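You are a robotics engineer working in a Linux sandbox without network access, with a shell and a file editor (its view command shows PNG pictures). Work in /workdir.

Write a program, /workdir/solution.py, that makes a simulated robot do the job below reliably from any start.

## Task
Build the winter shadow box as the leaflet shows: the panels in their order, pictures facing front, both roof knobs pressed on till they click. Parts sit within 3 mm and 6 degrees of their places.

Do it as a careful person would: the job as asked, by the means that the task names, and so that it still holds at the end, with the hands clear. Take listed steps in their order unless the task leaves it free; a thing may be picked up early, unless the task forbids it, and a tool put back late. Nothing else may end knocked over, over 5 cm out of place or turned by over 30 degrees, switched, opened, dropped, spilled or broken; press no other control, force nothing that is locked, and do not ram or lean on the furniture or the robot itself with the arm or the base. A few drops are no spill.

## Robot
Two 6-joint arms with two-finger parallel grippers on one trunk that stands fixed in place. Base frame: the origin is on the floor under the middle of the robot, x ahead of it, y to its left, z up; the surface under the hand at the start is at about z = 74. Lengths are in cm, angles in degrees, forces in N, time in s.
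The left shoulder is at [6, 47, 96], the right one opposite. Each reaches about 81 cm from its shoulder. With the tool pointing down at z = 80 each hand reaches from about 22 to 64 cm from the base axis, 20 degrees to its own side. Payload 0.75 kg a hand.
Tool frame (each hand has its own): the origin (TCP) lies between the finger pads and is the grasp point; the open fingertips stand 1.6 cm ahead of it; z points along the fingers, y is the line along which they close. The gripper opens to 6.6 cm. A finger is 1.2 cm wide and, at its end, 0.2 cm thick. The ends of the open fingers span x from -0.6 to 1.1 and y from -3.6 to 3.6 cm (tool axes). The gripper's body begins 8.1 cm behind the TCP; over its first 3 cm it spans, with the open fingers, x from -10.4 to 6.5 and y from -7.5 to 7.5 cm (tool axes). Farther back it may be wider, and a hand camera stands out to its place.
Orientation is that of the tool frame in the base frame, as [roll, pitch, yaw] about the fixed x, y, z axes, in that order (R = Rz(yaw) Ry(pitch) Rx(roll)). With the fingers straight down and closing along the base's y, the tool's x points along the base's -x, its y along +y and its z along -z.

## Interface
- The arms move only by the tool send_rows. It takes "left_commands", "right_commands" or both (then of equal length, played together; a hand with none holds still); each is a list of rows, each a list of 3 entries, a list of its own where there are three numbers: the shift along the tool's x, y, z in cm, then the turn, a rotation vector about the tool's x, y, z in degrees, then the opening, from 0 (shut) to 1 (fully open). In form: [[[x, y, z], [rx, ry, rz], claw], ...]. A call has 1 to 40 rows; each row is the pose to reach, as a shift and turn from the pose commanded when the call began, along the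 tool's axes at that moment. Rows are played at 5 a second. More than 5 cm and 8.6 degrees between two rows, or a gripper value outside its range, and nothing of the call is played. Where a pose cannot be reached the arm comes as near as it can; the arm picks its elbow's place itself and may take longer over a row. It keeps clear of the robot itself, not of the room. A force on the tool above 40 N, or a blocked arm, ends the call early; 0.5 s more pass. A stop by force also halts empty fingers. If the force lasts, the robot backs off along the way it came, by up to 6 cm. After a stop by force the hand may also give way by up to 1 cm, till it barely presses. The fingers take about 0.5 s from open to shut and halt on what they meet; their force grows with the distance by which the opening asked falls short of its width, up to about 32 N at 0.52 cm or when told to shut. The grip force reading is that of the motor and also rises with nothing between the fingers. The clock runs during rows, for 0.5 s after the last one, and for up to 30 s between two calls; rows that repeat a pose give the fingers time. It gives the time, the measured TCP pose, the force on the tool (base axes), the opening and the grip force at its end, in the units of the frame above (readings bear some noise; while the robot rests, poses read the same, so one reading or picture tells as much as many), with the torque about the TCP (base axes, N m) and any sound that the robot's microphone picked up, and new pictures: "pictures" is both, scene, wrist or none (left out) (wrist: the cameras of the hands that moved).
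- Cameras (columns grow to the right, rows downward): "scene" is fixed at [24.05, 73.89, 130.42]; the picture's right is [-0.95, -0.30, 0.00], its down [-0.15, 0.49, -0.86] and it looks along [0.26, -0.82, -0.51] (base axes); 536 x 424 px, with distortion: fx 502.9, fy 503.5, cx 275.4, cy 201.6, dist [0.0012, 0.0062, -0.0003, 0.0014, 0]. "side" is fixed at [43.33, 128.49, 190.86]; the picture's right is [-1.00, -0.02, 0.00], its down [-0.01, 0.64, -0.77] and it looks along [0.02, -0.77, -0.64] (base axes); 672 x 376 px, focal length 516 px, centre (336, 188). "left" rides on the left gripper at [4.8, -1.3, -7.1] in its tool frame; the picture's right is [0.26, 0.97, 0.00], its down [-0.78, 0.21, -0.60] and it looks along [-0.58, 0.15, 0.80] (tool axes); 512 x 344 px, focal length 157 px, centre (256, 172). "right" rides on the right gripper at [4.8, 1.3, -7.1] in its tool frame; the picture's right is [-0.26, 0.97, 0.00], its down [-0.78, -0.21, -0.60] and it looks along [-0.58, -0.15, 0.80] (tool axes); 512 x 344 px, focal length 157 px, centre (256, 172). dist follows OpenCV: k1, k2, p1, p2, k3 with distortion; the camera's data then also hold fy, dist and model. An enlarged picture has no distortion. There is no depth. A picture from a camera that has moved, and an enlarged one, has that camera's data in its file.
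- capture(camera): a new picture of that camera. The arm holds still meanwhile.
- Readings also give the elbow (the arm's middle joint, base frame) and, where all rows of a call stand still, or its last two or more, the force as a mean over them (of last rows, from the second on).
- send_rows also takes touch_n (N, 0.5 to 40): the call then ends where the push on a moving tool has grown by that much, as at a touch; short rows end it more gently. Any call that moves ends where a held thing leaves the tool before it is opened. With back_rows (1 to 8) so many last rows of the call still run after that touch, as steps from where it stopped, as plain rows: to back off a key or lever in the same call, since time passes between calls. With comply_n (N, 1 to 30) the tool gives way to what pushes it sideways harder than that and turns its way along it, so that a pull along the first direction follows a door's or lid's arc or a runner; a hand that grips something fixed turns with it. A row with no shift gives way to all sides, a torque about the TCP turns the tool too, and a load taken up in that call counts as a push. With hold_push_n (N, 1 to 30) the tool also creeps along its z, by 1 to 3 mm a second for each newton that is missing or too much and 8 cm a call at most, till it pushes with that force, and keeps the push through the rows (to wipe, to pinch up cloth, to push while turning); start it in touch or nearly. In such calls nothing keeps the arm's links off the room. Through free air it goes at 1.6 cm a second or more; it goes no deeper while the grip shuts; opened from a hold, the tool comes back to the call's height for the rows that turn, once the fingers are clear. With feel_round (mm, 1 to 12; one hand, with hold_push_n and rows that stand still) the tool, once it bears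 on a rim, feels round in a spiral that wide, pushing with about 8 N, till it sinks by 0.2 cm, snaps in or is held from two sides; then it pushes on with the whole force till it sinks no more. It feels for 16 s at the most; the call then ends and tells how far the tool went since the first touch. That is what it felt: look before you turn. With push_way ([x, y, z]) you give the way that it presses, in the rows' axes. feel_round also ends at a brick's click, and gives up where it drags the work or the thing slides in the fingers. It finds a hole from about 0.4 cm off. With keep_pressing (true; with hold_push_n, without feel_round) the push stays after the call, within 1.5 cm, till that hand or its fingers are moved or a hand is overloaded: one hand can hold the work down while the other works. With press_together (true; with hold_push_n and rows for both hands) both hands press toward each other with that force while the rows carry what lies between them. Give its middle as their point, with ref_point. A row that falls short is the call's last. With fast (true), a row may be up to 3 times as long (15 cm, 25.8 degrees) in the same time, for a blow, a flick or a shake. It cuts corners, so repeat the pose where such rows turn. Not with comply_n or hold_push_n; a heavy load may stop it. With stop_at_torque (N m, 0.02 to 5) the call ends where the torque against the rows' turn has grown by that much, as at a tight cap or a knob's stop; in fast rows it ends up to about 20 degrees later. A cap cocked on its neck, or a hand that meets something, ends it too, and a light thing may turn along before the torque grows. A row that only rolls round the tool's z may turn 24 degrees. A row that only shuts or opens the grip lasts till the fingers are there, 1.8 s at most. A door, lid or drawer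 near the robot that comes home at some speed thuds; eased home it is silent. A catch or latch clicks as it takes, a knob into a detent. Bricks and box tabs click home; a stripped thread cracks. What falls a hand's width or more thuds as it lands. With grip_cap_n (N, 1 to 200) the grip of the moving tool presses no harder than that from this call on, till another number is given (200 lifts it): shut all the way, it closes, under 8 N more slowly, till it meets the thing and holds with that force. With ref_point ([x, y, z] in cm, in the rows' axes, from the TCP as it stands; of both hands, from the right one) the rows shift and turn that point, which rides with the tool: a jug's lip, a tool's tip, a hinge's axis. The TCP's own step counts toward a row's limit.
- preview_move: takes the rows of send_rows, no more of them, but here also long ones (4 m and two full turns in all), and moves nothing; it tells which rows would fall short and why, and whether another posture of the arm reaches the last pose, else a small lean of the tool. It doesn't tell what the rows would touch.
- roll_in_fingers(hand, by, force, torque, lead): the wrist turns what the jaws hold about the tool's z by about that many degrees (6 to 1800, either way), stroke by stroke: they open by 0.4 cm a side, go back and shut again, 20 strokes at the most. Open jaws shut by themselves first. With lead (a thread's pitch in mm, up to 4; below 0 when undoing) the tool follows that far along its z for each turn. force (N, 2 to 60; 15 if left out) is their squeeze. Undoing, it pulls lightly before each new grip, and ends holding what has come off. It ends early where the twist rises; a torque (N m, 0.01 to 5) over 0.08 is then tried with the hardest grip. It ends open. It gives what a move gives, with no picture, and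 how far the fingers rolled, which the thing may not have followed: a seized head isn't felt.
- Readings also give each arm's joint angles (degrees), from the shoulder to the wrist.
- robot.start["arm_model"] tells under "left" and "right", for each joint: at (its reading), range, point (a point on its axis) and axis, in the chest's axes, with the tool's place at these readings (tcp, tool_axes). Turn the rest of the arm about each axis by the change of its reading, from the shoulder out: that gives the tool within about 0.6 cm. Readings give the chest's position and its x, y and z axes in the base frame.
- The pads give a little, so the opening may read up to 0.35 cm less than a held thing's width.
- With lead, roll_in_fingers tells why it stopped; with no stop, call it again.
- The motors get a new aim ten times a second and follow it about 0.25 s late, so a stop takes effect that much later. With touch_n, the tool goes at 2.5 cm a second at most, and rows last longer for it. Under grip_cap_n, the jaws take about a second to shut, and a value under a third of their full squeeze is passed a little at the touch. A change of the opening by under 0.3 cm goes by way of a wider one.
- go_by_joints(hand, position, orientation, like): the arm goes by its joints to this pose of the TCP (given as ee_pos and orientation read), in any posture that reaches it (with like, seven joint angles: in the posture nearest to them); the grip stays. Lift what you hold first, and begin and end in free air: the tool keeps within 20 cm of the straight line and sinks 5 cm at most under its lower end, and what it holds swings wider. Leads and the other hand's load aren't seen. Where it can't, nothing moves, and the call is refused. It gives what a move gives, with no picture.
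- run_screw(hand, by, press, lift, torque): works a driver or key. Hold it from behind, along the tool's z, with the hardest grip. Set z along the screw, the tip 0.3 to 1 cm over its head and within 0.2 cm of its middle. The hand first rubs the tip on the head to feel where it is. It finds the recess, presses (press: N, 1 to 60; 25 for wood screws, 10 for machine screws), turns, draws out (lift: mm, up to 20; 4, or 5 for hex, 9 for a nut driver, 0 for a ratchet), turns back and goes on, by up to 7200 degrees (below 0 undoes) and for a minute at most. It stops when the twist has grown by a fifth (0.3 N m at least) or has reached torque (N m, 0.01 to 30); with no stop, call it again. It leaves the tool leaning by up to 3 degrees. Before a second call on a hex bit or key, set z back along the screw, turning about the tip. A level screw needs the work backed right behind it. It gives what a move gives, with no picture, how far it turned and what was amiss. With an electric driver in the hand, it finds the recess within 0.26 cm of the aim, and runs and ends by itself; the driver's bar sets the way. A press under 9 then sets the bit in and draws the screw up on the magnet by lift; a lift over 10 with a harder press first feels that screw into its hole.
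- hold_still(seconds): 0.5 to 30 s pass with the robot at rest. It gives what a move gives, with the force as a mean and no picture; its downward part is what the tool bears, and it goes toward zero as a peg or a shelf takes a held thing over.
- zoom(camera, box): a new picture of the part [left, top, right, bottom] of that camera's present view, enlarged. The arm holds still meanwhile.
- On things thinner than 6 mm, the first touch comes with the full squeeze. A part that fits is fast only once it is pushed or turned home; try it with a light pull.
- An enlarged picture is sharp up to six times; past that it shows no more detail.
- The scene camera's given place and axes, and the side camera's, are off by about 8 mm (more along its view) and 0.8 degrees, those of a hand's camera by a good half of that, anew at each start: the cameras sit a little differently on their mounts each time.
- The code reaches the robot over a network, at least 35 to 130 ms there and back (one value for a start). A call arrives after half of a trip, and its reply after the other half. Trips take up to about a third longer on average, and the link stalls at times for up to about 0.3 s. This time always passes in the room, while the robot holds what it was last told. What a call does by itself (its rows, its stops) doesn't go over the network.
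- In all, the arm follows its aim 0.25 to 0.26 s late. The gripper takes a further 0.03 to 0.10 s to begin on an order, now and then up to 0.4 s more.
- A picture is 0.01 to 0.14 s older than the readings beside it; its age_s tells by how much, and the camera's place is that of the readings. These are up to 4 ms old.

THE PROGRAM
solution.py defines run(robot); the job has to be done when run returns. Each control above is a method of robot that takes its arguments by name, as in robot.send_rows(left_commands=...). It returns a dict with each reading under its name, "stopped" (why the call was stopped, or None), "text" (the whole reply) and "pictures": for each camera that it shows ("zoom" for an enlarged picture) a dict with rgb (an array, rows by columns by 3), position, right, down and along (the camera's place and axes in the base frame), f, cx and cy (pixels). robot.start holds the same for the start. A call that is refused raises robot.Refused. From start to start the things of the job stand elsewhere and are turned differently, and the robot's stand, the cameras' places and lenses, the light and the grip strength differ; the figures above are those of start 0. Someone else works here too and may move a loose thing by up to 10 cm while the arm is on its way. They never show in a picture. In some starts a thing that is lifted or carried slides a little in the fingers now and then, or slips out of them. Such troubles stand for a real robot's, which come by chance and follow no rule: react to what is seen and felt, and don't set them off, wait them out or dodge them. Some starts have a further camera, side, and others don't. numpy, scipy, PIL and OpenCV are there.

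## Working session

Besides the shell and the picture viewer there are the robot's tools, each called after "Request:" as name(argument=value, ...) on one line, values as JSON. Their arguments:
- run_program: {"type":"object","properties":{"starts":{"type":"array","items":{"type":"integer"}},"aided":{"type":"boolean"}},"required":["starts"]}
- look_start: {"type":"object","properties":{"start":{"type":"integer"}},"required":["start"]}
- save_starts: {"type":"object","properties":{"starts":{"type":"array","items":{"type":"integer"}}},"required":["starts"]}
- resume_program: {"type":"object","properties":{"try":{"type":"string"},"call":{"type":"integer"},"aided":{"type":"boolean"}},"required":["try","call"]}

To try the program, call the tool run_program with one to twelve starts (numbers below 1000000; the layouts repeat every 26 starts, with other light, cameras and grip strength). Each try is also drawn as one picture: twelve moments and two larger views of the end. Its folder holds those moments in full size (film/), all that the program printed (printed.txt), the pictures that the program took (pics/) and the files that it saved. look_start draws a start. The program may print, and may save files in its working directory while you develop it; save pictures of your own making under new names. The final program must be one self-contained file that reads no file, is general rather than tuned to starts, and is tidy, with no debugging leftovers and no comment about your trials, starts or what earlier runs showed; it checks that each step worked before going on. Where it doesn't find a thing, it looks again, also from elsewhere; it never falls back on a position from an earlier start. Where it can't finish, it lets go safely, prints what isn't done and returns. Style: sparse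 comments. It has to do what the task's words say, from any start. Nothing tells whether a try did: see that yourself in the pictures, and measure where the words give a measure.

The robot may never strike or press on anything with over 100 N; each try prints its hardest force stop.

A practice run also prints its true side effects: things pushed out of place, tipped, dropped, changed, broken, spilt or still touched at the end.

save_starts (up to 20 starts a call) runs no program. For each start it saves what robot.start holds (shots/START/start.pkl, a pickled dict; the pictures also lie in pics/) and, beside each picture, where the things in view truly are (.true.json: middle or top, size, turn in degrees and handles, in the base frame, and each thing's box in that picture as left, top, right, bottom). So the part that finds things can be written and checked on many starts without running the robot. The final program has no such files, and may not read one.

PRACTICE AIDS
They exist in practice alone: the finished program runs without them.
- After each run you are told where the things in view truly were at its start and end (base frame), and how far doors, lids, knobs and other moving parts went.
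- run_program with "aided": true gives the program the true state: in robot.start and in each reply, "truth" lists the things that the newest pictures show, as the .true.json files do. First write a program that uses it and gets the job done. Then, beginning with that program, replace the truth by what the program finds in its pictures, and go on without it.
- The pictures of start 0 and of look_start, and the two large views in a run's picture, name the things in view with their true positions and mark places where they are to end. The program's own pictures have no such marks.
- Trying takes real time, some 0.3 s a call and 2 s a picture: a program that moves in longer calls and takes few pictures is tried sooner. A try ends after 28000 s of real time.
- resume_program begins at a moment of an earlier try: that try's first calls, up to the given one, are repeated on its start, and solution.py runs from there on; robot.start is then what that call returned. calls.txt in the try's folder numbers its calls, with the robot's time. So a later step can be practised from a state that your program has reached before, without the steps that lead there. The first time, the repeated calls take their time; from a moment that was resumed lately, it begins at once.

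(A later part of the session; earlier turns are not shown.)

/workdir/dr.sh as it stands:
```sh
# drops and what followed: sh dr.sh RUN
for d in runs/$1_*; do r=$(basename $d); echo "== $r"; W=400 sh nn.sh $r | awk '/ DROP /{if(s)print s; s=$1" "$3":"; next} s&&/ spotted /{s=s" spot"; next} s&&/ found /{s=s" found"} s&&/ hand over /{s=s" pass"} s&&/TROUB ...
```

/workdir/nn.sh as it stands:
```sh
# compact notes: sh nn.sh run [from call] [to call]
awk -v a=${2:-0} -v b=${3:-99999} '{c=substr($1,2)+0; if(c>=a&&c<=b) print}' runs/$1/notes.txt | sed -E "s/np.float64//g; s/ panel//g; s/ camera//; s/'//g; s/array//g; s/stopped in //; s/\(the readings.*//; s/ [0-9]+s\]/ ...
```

Request:
run_program(starts=[208,209,210,211,212,214,135,145,127,119,153,146], aided=true)

```text
start 208: the program ran to its end; ended at 497 s after 236 calls; force stops 0; side effects: shadow firs is still touched; picture: runs/023_start208/film.png
truly, at the start (base frame, cm): grooved frame middle [57.1, -2.0, 81.3], turned -90.0 degrees; arch panel middle [59.7, 15.2, 79.6], turned -90.0 degrees; snowman panel middle [66.3, -19.2, 79.6], turned -90.0 degrees; fir panel middle [45.5, 15.2, 79.6], turned -90.0 degrees; cottage panel middle [52.5, -19.2, 79.6], turned -90.0 degrees; tower panel middle [66.5, 15.2, 79.6], turned -90.0 degrees; mountain panel middle [59.5, -19.2, 79.6], turned -90.0 degrees; sky panel middle [52.3, 15.2, 79.6], turned -90.0 degrees; roof board middle [51.7, -40.0, 75.7], turned 83.0 degrees; battery tea light middle [53.2, 33.1, 76.4], turned -91.0 degrees; battery tea light middle [29.7, 26.4, 75.8], turned -100.0 degrees; roof knob middle [45.0, -21.0, 75.6], turned 90.0 degrees; roof knob middle [45.0, -29.0, 75.6], turned 90.0 degrees; slotted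 kit board middle [55.5, -2.0, 75.1], turned -90.0 degrees
truly, at the end (base frame, cm): grooved frame middle [31.9, 3.1, 80.7], turned 107.0 degrees; arch panel middle [62.8, 14.7, 79.6], turned -91.0 degrees; snowman panel middle [68.9, -19.8, 79.6], turned -91.0 degrees; fir panel middle [25.2, 32.8, 97.3], turned 179.0 degrees; cottage panel middle [54.9, -19.5, 79.6], turned -91.0 degrees; tower panel middle [69.7, 14.5, 79.6], turned -91.0 degrees; mountain panel middle [61.9, -19.7, 79.6], turned -91.0 degrees; sky panel middle [29.2, 2.4, 80.8], turned 107.0 degrees; roof board middle [53.3, -40.3, 75.7], turned 81.0 degrees; battery tea light middle [26.7, -2.6, 77.6], turned -160.0 degrees; battery tea light middle [24.6, 5.1, 77.6], turned -44.0 degrees; roof knob middle [47.1, -21.1, 75.6], turned 89.0 degrees; roof knob middle [46.9, -29.1, 75.6], turned 89.0 degrees
FAILED sky panel the sky panel is not where it was
cpu 100 wall 720

start 209: the program ran to its end; ended at 559 s after 248 calls; force stops 0; side effects: shadow sky is still touched; picture: runs/023_start209/film.png
truly, at the start (base frame, cm): grooved frame middle [56.9, -2.4, 81.3], turned -90.0 degrees; arch panel middle [59.6, 14.8, 79.6], turned -90.0 degrees; snowman panel middle [66.0, -19.6, 79.6], turned -90.0 degrees; fir panel middle [45.4, 14.8, 79.6], turned -90.0 degrees; cottage panel middle [52.2, -19.6, 79.6], turned -90.0 degrees; tower panel middle [66.4, 14.8, 79.6], turned -90.0 degrees; mountain panel middle [59.2, -19.6, 79.6], turned -90.0 degrees; sky panel middle [52.2, 14.8, 79.6], turned -90.0 degrees; roof board middle [65.6, -42.6, 75.7], turned 162.0 degrees; battery tea light middle [35.6, -2.1, 75.8], turned -21.0 degrees; battery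 tea light middle [55.8, 31.0, 76.4], turned 60.0 degrees; roof knob middle [43.5, -20.4, 75.6], turned 167.0 degrees; roof knob middle [42.7, -29.1, 75.6], turned 43.0 degrees; slotted kit board middle [55.3, -2.4, 75.1], turned -90.0 degrees
truly, at the end (base frame, cm): grooved frame middle [29.3, 0.2, 80.7], turned -88.0 degrees; arch panel middle [59.6, 14.8, 79.6], turned -90.0 degrees; snowman panel middle [66.0, -19.6, 79.6], turned -90.0 degrees; fir panel middle [45.4, 14.8, 79.6], turned -90.0 degrees; cottage panel middle [52.2, -19.6, 79.6], turned -90.0 degrees; tower panel middle [66.4, 14.8, 79.6], turned -90.0 degrees; mountain panel middle [59.2, -19.6, 79.6], turned -90.0 degrees; sky panel middle [18.2, -8.5, 80.3], turned -180.0 degrees; roof board middle [65.6, -42.6, 75.7], turned 162.0 degrees; battery tea light middle [35.8, -3.6, 77.6], turned -96.0 degrees; battery tea light middle [35.6, 4.4, 77.6], turned -63.0 degrees; roof knob middle [43.5, -20.4, 75.6], turned 167.0 degrees; roof knob middle [42.7, -29.1, 75.6], turned 43.0 degrees
FAILED sky panel the sky panel is not where it was
cpu 105 wall 769

start 210: the program ran to its end; ended at 631 s after 329 calls; force stops 1, the hardest at 40 N; side effects: none; picture: runs/023_start210/film.png
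truly, at the start (base frame, cm): grooved frame middle [57.1, -2.0, 81.3], turned -90.0 degrees; arch panel middle [59.7, 15.2, 79.6], turned -90.0 degrees; snowman panel middle [66.3, -19.2, 79.6], turned -90.0 degrees; fir panel middle [45.5, 15.2, 79.6], turned -90.0 degrees; cottage panel middle [52.5, -19.2, 79.6], turned -90.0 degrees; tower panel middle [66.5, 15.2, 79.6], turned -90.0 degrees; mountain panel middle [59.5, -19.2, 79.6], turned -90.0 degrees; sky panel middle [52.3, 15.2, 79.6], turned -90.0 degrees; roof board middle [60.1, -39.7, 75.7], turned -178.0 degrees; battery tea light middle [53.8, 25.3, 76.4], turned -114.0 degrees; battery tea light middle [40.7, 22.9, 76.4], turned 102.0 degrees; roof knob middle [45.0, -21.0, 75.6], turned 90.0 degrees; roof knob middle [45.0, -29.0, 75.6], turned 90.0 degrees; slotted kit board middle [55.5, -2.0, 75.1], turned -90.0 degrees
truly, at the end (base frame, cm): grooved frame middle [29.9, -0.1, 80.7], turned -89.0 degrees; arch panel middle [59.6, 15.2, 79.6], turned -90.0 degrees; snowman panel middle [66.3, -19.2, 79.6], turned -90.0 degrees; fir panel middle [26.9, -20.2, 74.1], turned 46.0 degrees; cottage panel middle [27.3, -0.2, 80.8], turned -89.0 degrees; tower panel middle [29.1, -0.2, 80.8], turned -89.0 degrees; mountain panel middle [30.9, -0.2, 80.8], turned -89.0 degrees; sky panel middle [32.7, -0.2, 80.8], turned -90.0 degrees; roof board middle [60.1, -39.7, 75.7], turned -178.0 degrees; battery tea light middle [36.4, -4.1, 77.6], turned -98.0 degrees; battery tea light middle [36.4, 3.8, 77.6], turned 87.0 degrees; roof knob middle [45.0, -21.0, 75.6], turned 90.0 degrees; roof knob middle [45.0, -29.0, 75.6], turned 90.0 degrees
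FAILED fir panel no free way for the right arm
cpu 109 wall 886

start 211: the program ran to its end; ended at 922 s after 508 calls; force stops 0; side effects: none; picture: runs/023_start211/film.png
truly, at the start (base frame, cm): grooved frame middle [56.8, -1.3, 81.3], turned -91.0 degrees; arch panel middle [59.7, 15.9, 79.6], turned -91.0 degrees; snowman panel middle [65.8, -18.6, 79.6], turned -91.0 degrees; fir panel middle [45.5, 16.1, 79.6], turned -91.0 degrees; cottage panel middle [52.0, -18.4, 79.6], turned -91.0 degrees; tower panel middle [66.5, 15.8, 79.6], turned -91.0 degrees; mountain panel middle [59.0, -18.5, 79.6], turned -91.0 degrees; sky panel middle [52.3, 16.0, 79.6], turned -91.0 degrees; roof board middle [61.9, -40.1, 75.7], turned -120.0 degrees; battery tea light middle [41.2, 35.5, 76.4], turned -139.0 degrees; battery tea light middle [53.1, 34.5, 76.4], turned -172.0 degrees; roof knob middle [44.5, -20.1, 75.6], turned 89.0 degrees; roof knob middle [43.4, -29.8, 75.6], turned 133.0 degrees; slotted kit board middle [55.2, -1.2, 75.1], turned -91.0 degrees
truly, at the end (base frame, cm): grooved frame middle [28.3, -0.5, 80.7], turned -90.0 degrees; arch panel middle [20.3, -0.5, 80.8], turned -90.0 degrees; snowman panel middle [22.1, -0.6, 80.8], turned -89.0 degrees; fir panel middle [23.9, -0.6, 80.8], turned -90.0 degrees; cottage panel middle [25.7, -0.6, 80.8], turned -90.0 degrees; tower panel middle [27.4, -0.6, 80.8], turned -90.0 degrees; mountain panel middle [29.3, -0.6, 80.8], turned -90.0 degrees; sky panel middle [40.5, 3.7, 76.3], turned -89.0 degrees; roof board middle [25.6, -0.6, 87.0], turned -90.0 degrees; battery tea light middle [34.8, -4.5, 77.6], turned 72.0 degrees; battery tea light middle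 [34.6, 3.5, 77.6], turned -134.0 degrees; roof knob middle [25.7, -7.6, 87.4], turned -31.0 degrees; roof knob middle [25.6, 6.6, 87.4], turned 30.0 degrees
FAILED sky panel the sky panel cannot be reached
cpu 132 wall 1380

start 212: the program ran to its end; ended at 992 s after 554 calls; force stops 14, the hardest at 46 N; side effects: none; picture: runs/023_start212/film.png
truly, at the start (base frame, cm): grooved frame middle [57.1, -2.0, 81.3], turned -90.0 degrees; arch panel middle [59.7, 15.2, 79.6], turned -90.0 degrees; snowman panel middle [66.3, -19.2, 79.6], turned -90.0 degrees; fir panel middle [45.5, 15.2, 79.6], turned -90.0 degrees; cottage panel middle [52.5, -19.2, 79.6], turned -90.0 degrees; tower panel middle [66.5, 15.2, 79.6], turned -90.0 degrees; mountain panel middle [59.5, -19.2, 79.6], turned -90.0 degrees; sky panel middle [52.3, 15.2, 79.6], turned -90.0 degrees; roof board middle [62.4, -42.9, 75.6], turned -114.0 degrees; battery tea light middle [54.1, 36.1, 76.4], turned -65.0 degrees; battery tea light middle [62.6, 26.5, 76.4], turned 148.0 degrees; roof knob middle [45.0, -21.0, 75.6], turned 90.0 degrees; roof knob middle [45.0, -29.0, 75.6], turned 90.0 degrees; slotted kit board middle [55.5, -2.0, 75.1], turned -90.0 degrees
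truly, at the end (base frame, cm): grooved frame middle [29.9, 0.0, 80.7], turned -91.0 degrees; arch panel middle [59.8, 15.2, 79.6], turned -90.0 degrees; snowman panel middle [66.3, -19.2, 79.6], turned -90.0 degrees; fir panel middle [45.5, 15.2, 79.6], turned -90.0 degrees; cottage panel middle [35.5, -22.9, 79.3], turned 15.0 degrees; tower panel middle [66.5, 15.2, 79.6], turned -90.0 degrees; mountain panel middle [30.2, -24.1, 79.0], turned 15.0 degrees; sky panel middle [32.8, 0.0, 80.8], turned -91.0 degrees; roof board middle [62.4, -42.9, 75.6], turned -114.0 degrees; battery tea light middle [36.4, 3.8, 77.6], turned -100.0 degrees; battery tea light middle [36.7, -10.1, 76.5], turned -143.0 degrees; roof knob middle [45.0, -21.0, 75.6], turned 90.0 degrees; roof knob middle [45.0, -29.0, 75.6], turned 90.0 degrees
FAILED tea light 2 the tea light cannot be reached
FAILED mountain panel the mountain panel does not enter its groove
cpu 104 wall 1419

start 214: the program ran to its end; ended at 1316 s after 728 calls; force stops 2, the hardest at 40 N; side effects: none; picture: runs/023_start214/film.png
truly, at the start (base frame, cm): grooved frame middle [56.9, 1.3, 81.3], turned -88.0 degrees; arch panel middle [59.1, 18.6, 79.6], turned -88.0 degrees; snowman panel middle [66.6, -15.6, 79.6], turned -88.0 degrees; fir panel middle [44.9, 18.2, 79.6], turned -88.0 degrees; cottage panel middle [52.8, -16.0, 79.6], turned -88.0 degrees; tower panel middle [65.9, 18.8, 79.6], turned -88.0 degrees; mountain panel middle [59.8, -15.8, 79.6], turned -88.0 degrees; sky panel middle [51.7, 18.4, 79.6], turned -88.0 degrees; roof board middle [59.0, -33.7, 75.7], turned 23.0 degrees; battery tea light middle [40.8, -0.4, 76.4], turned 23.0 degrees;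 battery tea light middle [38.9, 23.8, 76.3], turned -95.0 degrees; roof knob middle [45.4, -18.0, 75.6], turned 92.0 degrees; roof knob middle [45.6, -26.0, 75.6], turned 92.0 degrees; slotted kit board middle [55.3, 1.3, 75.1], turned -88.0 degrees
truly, at the end (base frame, cm): grooved frame middle [29.6, -0.6, 80.7], turned -88.0 degrees; arch panel middle [21.6, -0.9, 80.8], turned -89.0 degrees; snowman panel middle [23.4, -0.9, 80.8], turned -89.0 degrees; fir panel middle [25.2, -0.8, 80.8], turned -89.0 degrees; cottage panel middle [27.1, -0.8, 80.8], turned -88.0 degrees; tower panel middle [28.8, -0.6, 80.8], turned -89.0 degrees; mountain panel middle [30.7, -0.5, 80.8], turned -89.0 degrees; sky panel middle [45.1, 18.0, 76.3], turned -87.0 degrees; roof board middle [27.0, -0.7, 87.0], turned -89.0 degrees; battery tea light middle [36.3, -4.4, 77.6], turned -81.0 degrees; battery tea light middle [36.0, 3.5, 77.6], turned -39.0 degrees; roof knob middle [31.1, -4.8, 87.3], turned 14.0 degrees; roof knob middle [26.9, 6.4, 87.4], turned 72.0 degrees
FAILED sky panel the sky panel cannot be reached
FAILED knob 2 the knob cannot be reached
cpu 199 wall 1962

start 135: the program ran to its end; ended at 1385 s after 694 calls; force stops 1, the hardest at 40 N; side effects: none; picture: runs/023_start135/film.png
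truly, at the start (base frame, cm): grooved frame middle [49.8, -15.0, 81.3], turned 89.0 degrees; arch panel middle [59.8, 1.8, 79.6], turned -91.0 degrees; snowman panel middle [65.9, -32.7, 79.6], turned -91.0 degrees; fir panel middle [45.5, 2.0, 79.6], turned -91.0 degrees; cottage panel middle [52.1, -32.5, 79.6], turned -91.0 degrees; tower panel middle [66.5, 1.7, 79.6], turned -91.0 degrees; mountain panel middle [59.1, -32.6, 79.6], turned -91.0 degrees; sky panel middle [52.4, 1.9, 79.6], turned -91.0 degrees; roof board middle [55.9, -56.1, 75.6], turned 139.0 degrees; battery tea light middle [40.8, 17.8, 76.4], turned -60.0 degrees; battery tea light middle [68.6, -8.4, 76.4], turned 16.0 degrees; roof knob middle [45.8, -35.7, 75.6], turned -2.0 degrees; roof knob middle [43.7, -43.0, 75.6], turned 57.0 degrees; slotted kit board middle [55.3, -15.4, 75.1], turned -91.0 degrees
truly, at the end (base frame, cm): grooved frame middle [29.5, -0.2, 80.7], turned -88.0 degrees; arch panel middle [21.5, -0.4, 80.8], turned -88.0 degrees; snowman panel middle [23.3, -0.4, 80.8], turned -88.0 degrees; fir panel middle [25.1, -0.4, 80.8], turned -88.0 degrees; cottage panel middle [26.9, -0.4, 80.8], turned -88.0 degrees; tower panel middle [28.7, -0.4, 80.8], turned -89.0 degrees; mountain panel middle [30.6, -0.3, 80.8], turned -88.0 degrees; sky panel middle [32.3, -0.3, 80.8], turned -88.0 degrees; roof board middle [26.9, -0.4, 87.0], turned -89.0 degrees; battery tea light middle [35.9, 3.9, 77.6], turned -172.0 degrees; battery tea light middle [36.0, -4.1, 77.6], turned 162.0 degrees; roof knob middle [27.1, -7.4, 87.4], turned -120.0 degrees; roof knob middle [26.7, 6.8, 87.4], turned 148.0 degrees; slotted kit board middle [54.3, -15.1, 75.1], turned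 -89.0 degrees
cpu 219 wall 1896

start 145: the program ran to its end; ended at 166 s after 68 calls; force stops 0; side effects: none; picture: runs/023_start145/film.png
truly, at the start (base frame, cm): grooved frame middle [44.0, -11.1, 81.1], turned -81.0 degrees; arch panel middle [64.7, 10.2, 79.6], turned -90.0 degrees; snowman panel middle [71.3, -24.2, 79.6], turned -90.0 degrees; fir panel middle [50.5, 10.2, 79.6], turned -90.0 degrees; cottage panel middle [57.5, -24.2, 79.6], turned -90.0 degrees; tower panel middle [71.5, 10.2, 79.6], turned -90.0 degrees; mountain panel middle [64.5, -24.2, 79.6], turned -90.0 degrees; sky panel middle [57.3, 10.2, 79.6], turned -90.0 degrees; roof board middle [58.3, -44.8, 75.7], turned 16.0 degrees; battery tea light middle [51.9, 20.6, 76.4], turned 19.0 degrees; battery tea light middle [63.2, 37.2, 75.8], turned -76.0 degrees; roof knob middle [50.4, -27.8, 75.6], turned -107.0 degrees; roof knob middle [49.9, -32.4, 75.6], turned 135.0 degrees; folded blue t-shirt middle [64.7, 70.0, 77.1], turned -89.0 degrees; folded blue t-shirt middle [65.7, 70.4, 75.0], turned -91.0 degrees; slotted kit board middle [60.5, -7.0, 75.1], turned -90.0 degrees
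truly, at the end (base frame, cm): grooved frame middle [31.6, 0.0, 80.7], turned -90.0 degrees; arch panel middle [64.7, 10.2, 79.6], turned -90.0 degrees; snowman panel middle [71.3, -24.2, 79.6], turned -90.0 degrees; fir panel middle [50.5, 10.2, 79.6], turned -90.0 degrees; cottage panel middle [57.5, -24.2, 79.6], turned -90.0 degrees; tower panel middle [71.5, 10.2, 79.6], turned -90.0 degrees; mountain panel middle [64.5, -24.2, 79.6], turned -90.0 degrees; sky panel middle [57.3, 10.2, 79.6], turned -90.0 degrees; roof board middle [58.3, -44.8, 75.7], turned 16.0 degrees; battery tea light middle [45.1, -0.8, 75.8], turned 101.0 degrees; battery tea light middle [63.2, 37.2, 75.8], turned -76.0 degrees; roof knob middle [50.4, -27.8, 75.6], turned -107.0 degrees; roof knob middle [49.9, -32.4, 75.6], turned 135.0 degrees
FAILED tea light 1 the tea light cannot be reached
cpu 35 wall 246

start 127: the program ran to its end; ended at 1054 s after 552 calls; force stops 0; side effects: none; picture: runs/023_start127/film.png
truly, at the start (base frame, cm): grooved frame middle [39.2, -6.7, 81.1], turned 94.0 degrees; arch panel middle [64.0, 12.8, 79.6], turned -89.0 degrees; snowman panel middle [71.3, -21.5, 79.6], turned -89.0 degrees; fir panel middle [49.8, 12.5, 79.6], turned -89.0 degrees; cottage panel middle [57.5, -21.8, 79.6], turned -89.0 degrees; tower panel middle [70.8, 12.9, 79.6], turned -89.0 degrees; mountain panel middle [64.5, -21.6, 79.6], turned -89.0 degrees; sky panel middle [56.6, 12.6, 79.6], turned -89.0 degrees; roof board middle [57.2, -43.5, 75.7], turned 159.0 degrees; battery tea light middle [52.0, 30.5, 76.4], turned 4.0 degrees; battery tea light middle [71.9, 29.5, 76.4], turned -24.0 degrees; roof knob middle [51.0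, -22.5, 75.6], turned 178.0 degrees; roof knob middle [50.2, -31.7, 75.6], turned 91.0 degrees; folded blue t-shirt middle [64.7, 70.0, 77.1], turned -89.0 degrees; folded blue t-shirt middle [65.7, 70.4, 75.0], turned -91.0 degrees; slotted kit board middle [60.2, -4.5, 75.1], turned -89.0 degrees
truly, at the end (base frame, cm): grooved frame middle [31.1, 0.1, 80.7], turned -90.0 degrees; arch panel middle [23.0, 0.0, 80.8], turned -90.0 degrees; snowman panel middle [24.9, 0.0, 80.8], turned -90.0 degrees; fir panel middle [26.7, 0.2, 80.8], turned -90.0 degrees; cottage panel middle [28.5, 0.1, 80.8], turned -90.0 degrees; tower panel middle [30.2, 0.0, 80.8], turned -90.0 degrees; mountain panel middle [32.0, 0.2, 80.8], turned -90.0 degrees; sky panel middle [33.9, 0.1, 80.8], turned -90.0 degrees; roof board middle [28.4, 0.1, 87.0], turned 90.0 degrees; battery tea light middle [37.5, 4.2, 77.6], turned -98.0 degrees; battery tea light middle [37.6, -3.9, 77.6], turned -113.0 degrees; roof knob middle [28.5, -7.0, 87.4], turned 59.0 degrees; roof knob middle [28.4, 7.2, 87.4], turned -14.0 degrees
cpu 136 wall 1471

start 119: the program ran to its end; ended at 1373 s after 715 calls; force stops 9, the hardest at 40 N; side effects: none; picture: runs/023_start119/film.png
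truly, at the start (base frame, cm): grooved frame middle [44.0, -11.1, 81.1], turned -81.0 degrees; arch panel middle [64.7, 10.2, 79.6], turned -90.0 degrees; snowman panel middle [71.3, -24.2, 79.6], turned -90.0 degrees; fir panel middle [50.5, 10.2, 79.6], turned -90.0 degrees; cottage panel middle [57.5, -24.2, 79.6], turned -90.0 degrees; tower panel middle [71.5, 10.2, 79.6], turned -90.0 degrees; mountain panel middle [64.5, -24.2, 79.6], turned -90.0 degrees; sky panel middle [57.3, 10.2, 79.6], turned -90.0 degrees; roof board middle [58.3, -44.8, 75.7], turned 16.0 degrees; battery tea light middle [51.9, 20.6, 76.4], turned 19.0 degrees; battery tea light middle [63.2, 37.3, 75.8], turned -76.0 degrees; roof knob middle [50.4, -27.8, 75.6], turned -107.0 degrees; roof knob middle [49.9, -32.4, 75.6], turned 135.0 degrees; folded blue t-shirt middle [64.7, 70.1, 77.1], turned -89.0 degrees; folded blue t-shirt middle [65.7, 70.5, 75.0], turned -91.0 degrees; slotted kit board middle [60.5, -7.0, 75.1], turned -90.0 degrees
truly, at the end (base frame, cm): grooved frame middle [31.9, -0.7, 80.7], turned -90.0 degrees; arch panel middle [23.9, -0.8, 80.8], turned -90.0 degrees; snowman panel middle [25.7, -0.7, 80.8], turned -89.0 degrees; fir panel middle [27.5, -0.8, 80.8], turned -89.0 degrees; cottage panel middle [29.3, -0.8, 80.8], turned -90.0 degrees; tower panel middle [31.1, -0.8, 80.8], turned -89.0 degrees; mountain panel middle [32.9, -0.8, 80.8], turned -90.0 degrees; sky panel middle [34.7, -0.8, 80.8], turned -90.0 degrees; roof board middle [29.3, -0.8, 87.0], turned 90.0 degrees; battery tea light middle [38.3, 3.3, 77.6], turned -154.0 degrees; battery tea light middle [48.5, 2.2, 75.9], turned -116.0 degrees; roof knob middle [29.4, -7.8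, 87.4], turned -132.0 degrees; roof knob middle [29.3, 6.4, 87.4], turned -39.0 degrees
FAILED tea light 2 the tea light cannot be reached
cpu 219 wall 1941

start 153: the program ran to its end; ended at 1084 s after 571 calls; force stops 0; side effects: none; picture: runs/023_start153/film.png
truly, at the start (base frame, cm): grooved frame middle [39.2, -6.7, 81.1], turned 94.0 degrees; arch panel middle [64.0, 12.8, 79.6], turned -89.0 degrees; snowman panel middle [71.3, -21.5, 79.6], turned -89.0 degrees; fir panel middle [49.8, 12.5, 79.6], turned -89.0 degrees; cottage panel middle [57.5, -21.8, 79.6], turned -89.0 degrees; tower panel middle [70.8, 12.9, 79.6], turned -89.0 degrees; mountain panel middle [64.5, -21.6, 79.6], turned -89.0 degrees; sky panel middle [56.6, 12.6, 79.6], turned -89.0 degrees; roof board middle [57.2, -43.5, 75.7], turned 159.0 degrees; battery tea light middle [52.0, 30.5, 76.4], turned 4.0 degrees; battery tea light middle [71.9, 29.5, 76.4], turned -24.0 degrees; roof knob middle [51.0, -22.5, 75.6], turned 178.0 degrees; roof knob middle [50.2, -31.7, 75.6], turned 91.0 degrees; slotted kit board middle [60.2, -4.5, 75.1], turned -89.0 degrees; folded blue t-shirt middle [64.7, 70.0, 77.1], turned -89.0 degrees; folded blue t-shirt middle [65.7, 70.4, 75.0], turned -91.0 degrees
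truly, at the end (base frame, cm): grooved frame middle [30.7, 0.2, 80.7], turned -89.0 degrees; arch panel middle [22.7, 0.0, 80.8], turned -89.0 degrees; snowman panel middle [24.6, 0.1, 80.8], turned -89.0 degrees; fir panel middle [26.4, 0.2, 80.8], turned -89.0 degrees; cottage panel middle [28.2, 0.1, 80.8], turned -89.0 degrees; tower panel middle [30.0, 0.3, 80.8], turned -89.0 degrees; mountain panel middle [31.8, 0.3, 80.8], turned -89.0 degrees; sky panel middle [43.2, 5.1, 76.3], turned -84.0 degrees; roof board middle [28.1, 0.2, 87.0], turned -89.0 degrees; battery tea light middle [37.1, 4.3, 77.6], turned -71.0 degrees; battery tea light middle [37.3, -3.7, 77.6], turned -140.0 degrees; roof knob middle [28.0, 7.3, 87.4], turned -33.0 degrees; roof knob middle [28.3, -6.9, 87.4], turned -28.0 degrees
FAILED sky panel the sky panel cannot be reached
cpu 161 wall 1578

start 146: the program ran to its end; ended at 281 s after 135 calls; force stops 0; side effects: none; picture: runs/023_start146/film.png
truly, at the start (base frame, cm): grooved frame middle [45.3, -11.4, 81.1], turned 99.0 degrees; arch panel middle [64.7, 10.2, 79.6], turned -90.0 degrees; snowman panel middle [71.3, -24.2, 79.6], turned -90.0 degrees; fir panel middle [50.5, 10.2, 79.6], turned -90.0 degrees; cottage panel middle [57.5, -24.2, 79.6], turned -90.0 degrees; tower panel middle [71.5, 10.2, 79.6], turned -90.0 degrees; mountain panel middle [64.5, -24.2, 79.6], turned -90.0 degrees; sky panel middle [57.3, 10.2, 79.6], turned -90.0 degrees; roof board middle [64.8, -44.8, 75.7], turned -80.0 degrees; battery tea light middle [55.2, 34.0, 75.8], turned 120.0 degrees; battery tea light middle [47.9, 32.7, 76.2], turned -122.0 degrees; roof knob middle [50.0, -26.0, 75.6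], turned 90.0 degrees; roof knob middle [50.0, -34.0, 75.6], turned 90.0 degrees; slotted kit board middle [60.5, -7.0, 75.1], turned -90.0 degrees
truly, at the end (base frame, cm): grooved frame middle [31.0, 0.0, 80.7], turned -89.0 degrees; arch panel middle [64.7, 10.2, 79.6], turned -90.0 degrees; snowman panel middle [71.3, -24.2, 79.6], turned -90.0 degrees; fir panel middle [50.5, 10.2, 79.6], turned -90.0 degrees; cottage panel middle [57.5, -24.2, 79.6], turned -90.0 degrees; tower panel middle [71.5, 10.2, 79.6], turned -90.0 degrees; mountain panel middle [64.5, -24.2, 79.6], turned -90.0 degrees; sky panel middle [57.3, 10.2, 79.6], turned -90.0 degrees; roof board middle [64.8, -44.8, 75.7], turned -80.0 degrees; battery tea light middle [44.1, -3.4, 76.2], turned 145.0 degrees; battery tea light middle [37.4, 4.0, 77.6], turned -165.0 degrees; roof knob middle [50.0, -26.0, 75.6], turned 90.0 degrees; roof knob middle [50.0, -34.0, 75.6], turned 90.0 degrees
FAILED tea light 2 the tea light cannot be reached
cpu 43 wall 398
```

```bash
cd /workdir && sh dr.sh 023; W=170 sh nn.sh 023_start208 0 110 | grep -v -E " cand |CHECK|carried|fingers (left|right)|frame way|STEP|tumble|slots|fit (board|tea|knob|roof)" | head -50
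```

```text
== 023_start119
103 tea: spot found [cannot be reached] [cannot be reached] [cannot be reached] [cannot be reached] FAILED
163 mountain: spot [have missed the mounta] spot [have missed the mounta] spot [have missed the mounta] spot pass placed
429 snowman: spot pass placed
539 roof: spot placed
598 knob: spot placed
656 knob: found placed
== 023_start127
61 tea: spot placed
122 tea: spot placed
431 roof: spot placed
== 023_start135
67 tea: spot [cannot be gripped as p] placed
146 tea: spot [cannot be gripped as p] placed
292 tower: spot pass placed
430 snowman: spot pass placed
500 arch: spot pass placed
606 knob: found placed
== 023_start145
58 tea: spot [cannot be reached] [cannot be reached] [cannot be reached] [cannot be reached] FAILED
== 023_start146
124 tea: spot [cannot be reached] [cannot be reached] [cannot be reached] [cannot be reached] FAILED
== 023_start153
159 sky: spot [cannot be reached] [cannot be reached] [cannot be reached] [cannot be reached] FAILED
334 snowman: spot pass placed
447 roof: spot placed
== 023_start208
69 tea: spot placed
121 tea: spot placed
181 sky: spot placed [is not where it was] [is not where it was] [is not where it was] [is not where it was] FAILED
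== 023_start209
84 tea: spot [cannot be gripped as p] placed
185 sky: spot pass [arm cannot reach] spot [do not get round the s] [is not where it was] FAILED
== 023_start210
134 sky: spot placed
287 fir: spot pass [free way for the right] [free way for the right] [free way for the right] [free way for the right] FAILED
== 023_start211
67 tea: spot placed
165 sky: spot [cannot be reached] [cannot be reached] [cannot be reached] [cannot be reached] FAILED
394 roof: spot placed
== 023_start212
129 tea: spot [arm cannot reach] [cannot be reached] [cannot be reached] [cannot be reached] FAILED
333 mountain: spot [does not enter its gro] [does not enter its gro] [does not slide down it] [does not enter its gro] FAILED
== 023_start214
97 tea: spot placed
189 sky: spot [do not get round the s] [cannot be gripped as p] found [cannot be reached] [cannot be reached] FAILED
398 arch: spot placed
450 roof: spot placed
510 knob: spot placed
570 knob: found [does not go down into ] [cannot be reached] [cannot be reached] [cannot be reached] FAILED
 16 found board | 55. -2.3 75.4 -90 T 51.7 -40.0 75.7 83.0 0 
 16 look left {board .78} 
 16 fit frame 56.4 -1.6 264. 377. .87 213.4 
 16 fit frame 51.6 -1.6 88. 443. .64 149.7 
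 16 fit frame 56.4 -1.6 88. 446. .65 144.9 
 16 fit frame 60. 27.2 272. 321. .15 -49.0 
 16 fit frame 48. 26. 0. 412. .14 -65.3 
 16 fit frame 55.2 2. 0. 380. .34 15.8 
 16 ends 213.37 56.62 -2.29 -90.42 149.35 51.42 -2.25 89.57 
 16 found frame | 56.6 -2.3 81.3 -90 T 57.1 -2.0 81.3 -90.0 0 
 16 found tea light | 53. 32.9 76.4 0 T 53.2 33.1 76.4 -91.0 0 
 18 look right {board .82 frame .9} 
 18 found roof | 51.6 -40.1 75.6 83 T 51.7 -40.0 75.7 83.0 0 
 18 found knob | 44.8 -29. 75.6 0 T 45.0 -29.0 75.6 90.0 0 
 18 found knob | 44.8 -20.9 75.6 0 T 45.0 -21.0 75.6 90.0 0 
 20 look left {board .94 frame .86 roof .81 sky .71 mountain .71 tower .88 cottage .85 fir .87 snowman .75 arch .92 tea light .86} 
 22 look right {board .91 frame .91 roof .92 sky .67 mountain .8 tower .79 cottage .9 fir .78 snowman .7 arch .83 tea light .82 knob .87} 
 24 look left {board .96 frame .76 sky .74 tower .91 cottage .89 fir .83 arch .89 knob .93} 
 24 found tea light | 29.3 26.5 75.9 0 T 29.7 26.4 75.8 -100.0 0 
 27 look left {board .88 frame .9 sky .92 mountain .86 tower .89 fir .88 snowman .71 arch .83 tea light .85} 
 29 look left {board .88 frame .85 roof .9 sky .89 tower .91 fir .87 arch .9 knob .94} 
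 32 look right {board .91 frame .92 roof .85 mountain .72 tower .86 cottage .91 snowman .76 arch .82 knob .86} 
 34 look right {board .89 frame .9 roof .95 mountain .86 cottage .94 fir .68 snowman .73 knob .91} 
 34 choose frame right 1.4 6.8 -5.56 9.18 0. .5 -.87 0 47. -34. 59. -31. 49. -116. 
 34 carry 15 30. 0. -90
 37 look right {board .91 frame .9 sky .8 mountain .87 tower .88 cottage .91 snowman .65 arch .95 tea light .56} 
 39 look right {board .8 frame .91 sky .89 mountain .87 tower .93 cottage .83 tea light .44} 
 43 reach frame -.01 -.08 -.07 
 44 gap 1.79 1.03 .76 2.2 23.8
 57 look right {board .82 frame .89 fir .78 tea light .76} 
 57 frame | 29.3 .4 80.7 -90 T 29.3 .3 80.7 -90.0 0 
 57 choose tea light left 2.1 -.19 0. 2.46 -.14 0. -.99 0 -16. -32. 64. -0. 66. 166. 
 60 look left {board .94 tea light .88} 
 62 look left {board .93 tea light .91} 
 65 reach tea light -.03 -.1 .06 
 66 gap 3.53 11.38 -3.43 -2.06 22.7
 67 rise 2.5 .1 .02 2.59 -.3 .2 -7.1 3.53
 68 SOUND heard thud
 69 DROP tea light 9 28 42.21 27.36 89.17 
 69 TROUBLE the tea light has slipped from the fingers
 74 look left {board .91 frame .89 sky .83 tower .87 fir .91 arch .87} 
 76 look left {board .87 frame .67 sky .76 mountain .82 tower .8 cottage .87 fir .62 arch .67 tea light .64 knob .92} 
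 77 spotted tea light .01 .01 1. | 40.9 33.3 76.6 -112 T 41.1 33.0 76.4 -97.0 0 
 77 choose tea light left 2.1 -.19 0. 2.46 -.14 0. -.99 0 -26. -52. 103. 13. 41. -101. 
 79 look left {board .95 tea light .94} 
 81 look left {board .95 tea light .87} 
 83 reach tea light -.06 -.09 -.13 
 84 gap 3.53 -1.67 .44 3.52 22.8
 85 rise 2.4 .12 -.09 2.47 -.6 .4 -8. 3.53
 86 look left {board .95 tea light .76} 
```

```bash
cd /workdir && W=170 sh nn.sh 023_start208 86 236 | grep -v -E " cand |CHECK|frame way|tumble|slots|fit (board|tea|knob|roof)|press|align" | grep -E "frame \||MISSED|placed|TROUB|found|ends|DROP|spotted|carry|STEP" | cut -c1-170 | head -40
```

```text
 110 placed tea light .03 .01 .11 .6 .72 0. | 36. 4.4 77.7 -15 T 35.9 4.3 77.6 5.0 0 | 29.5 .4 80.7 -90 T 29.3 .3 80.7 -90.0 0 
 110 STEP the frames place
 110 STEP tea light 2
 121 DROP tea light 5 44 26.51 27.64 82.9 
 121 TROUBLE the tea light has slipped from the fingers
 129 spotted tea light 0. .01 1. | 27.2 27.4 76. -95 T 27.3 27.3 75.8 -79.0 0 
 170 placed tea light .1 .09 .07 .38 -1.39 0. | 35.9 -3.5 77.6 105 T 35.8 -3.6 77.6 119.0 0 | 29.5 .5 80.7 -90 T 29.3 .3 80.7 -90.0 0 
 170 STEP the frames place
 170 STEP sky
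 181 DROP sky 7 18 44.01 11.9 91.03 
 181 TROUBLE the sky has slipped from the fingers
 186 look left {board .93 frame .81 mountain .77 tower .84 cottage .83 arch .94 tea light .79} MISSED fir 
 188 look left {board .77 frame .64 roof .85 mountain .72 tower .86 cottage .79 arch .88 tea light .83 knob .93} MISSED fir 
 189 spotted sky -.29 0. .96 | 46.6 16.3 79.3 -90 T 46.6 16.1 79.4 -90.0 17 
 191 look left {board .89 frame .72 sky .91 arch .9 tea light .92} MISSED fir 
 193 look left {board .87 frame .78 sky .91 arch .94 tea light .88} MISSED fir 
 199 look left {board .94 frame .77 sky .94 tower .91 arch .92 tea light .97} MISSED fir 
 221 placed sky .04 -.01 1.11 -.37 -.27 .01 | 32.4 .4 81.9 -90 T 32.2 .2 81.9 -90.0 1 | 29.6 .4 80.7 -90 T 29.4 .3 80.7 -90.0 0 
 225 look left {} MISSED sky tea light tea light frame 
 226 look left {} MISSED board sky tea light tea light frame 
 226 TROUBLE the sky is not where it was
 228 look left {} MISSED sky tea light tea light frame 
 229 look left {} MISSED board sky tea light tea light frame 
 229 TROUBLE the sky is not where it was
 231 look left {} MISSED sky tea light tea light frame 
 232 look left {} MISSED sky tea light frame tea light 
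 232 TROUBLE the sky is not where it was
 234 look left {} MISSED sky tea light tea light frame 
 235 look left {} MISSED sky tea light tea light frame 
 235 TROUBLE the sky is not where it was
```

```bash
cd /workdir && ls && wc -l src/* && cat src/head.txt && cat final.py && cat build.sh && cat st.sh
```

```text
__pycache__
bak
build.sh
dev.py
dr.sh
dryall.sh
fake.py
final.py
geo.py
mont.py
nn.sh
pics
rd.py
replay.py
runs
shots
solution.py
src
st.sh
start0
t1.py
t10.py
t11.py
t12.py
t13.py
t14.py
t15.py
t16.py
t17.py
t18.py
t2.py
t3.py
t4.py
t5.py
t6.py
t7.py
t8.py
t9.py
tab.py
tf.py
v
    72 src/a_base.py
   221 src/b_shapes.py
   347 src/c_see.py
   225 src/d_arm.py
   195 src/e_bench.py
   143 src/e_fall.py
   176 src/e_find.py
   714 src/f_job.py
     6 src/head.txt
    66 src/rec.py
    21 src/x_drop.py
    40 src/x_exp2.py
    33 src/x_exp3.py
    15 src/x_exp4.py
    27 src/x_explore.py
    65 src/x_fall.py
    11 src/x_survey.py
    18 src/x_truth.py
  2395 total
"""Builds the winter shadow box.

Edge models of the kit and of the fingers are fitted to the hand cameras' pictures; one joint estimate holds
the things' poses together with the arms' and cameras' errors. The frame is brought to where both arms reach it,
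and each part is put in by one hand while the other hand's camera watches.
"""
# builds the stripped solution.py
import ast
src=''.join(open('src/%s.py'%n).read() for n in ['a_base','b_shapes','c_see','d_arm','e_bench','e_find','e_fall','f_job'])
src=open('src/head.txt').read()+src
lines=src.split('\n'); drop=set()
for n in ast.walk(ast.parse(src)):
    if isinstance(n,ast.Expr) and isinstance(n.value,ast.Call) and getattr(n.value.func,'id','') in('note','checkpoint'):
        drop|=set(range(n.lineno-1,n.end_lineno))
out='\n'.join(l for i,l in enumerate(lines) if i not in drop)
assert 'truly(' not in out and 'note(' not in out
compile(out,'s','exec'); open('solution.py','w').write(out); print(len(out.split('\n')),'lines', max(map(len,out.split('\n'))))
cd /workdir; cat src/a_base.py src/b_shapes.py src/c_see.py src/d_arm.py src/e_bench.py src/e_find.py src/e_fall.py "$@" src/rec.py > solution.py; python3 -m py_compile solution.py
# per-run summary: sh st.sh 015
for d in runs/$1_*; do r=$(basename $d); echo "$r $(W=400 sh nn.sh $r | awk '/ sunk /{s++} / enter /{e++} / feet /{f++} / placed /{printf "%s:%s ", substr($3,1,2), (s?s:e/2); s=0;e=0;f=0} /TROUBLE|STOP|heard (thud|pop)|REFUSED/{printf "[%s] ", substr($0,2,48)}')"; done
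```

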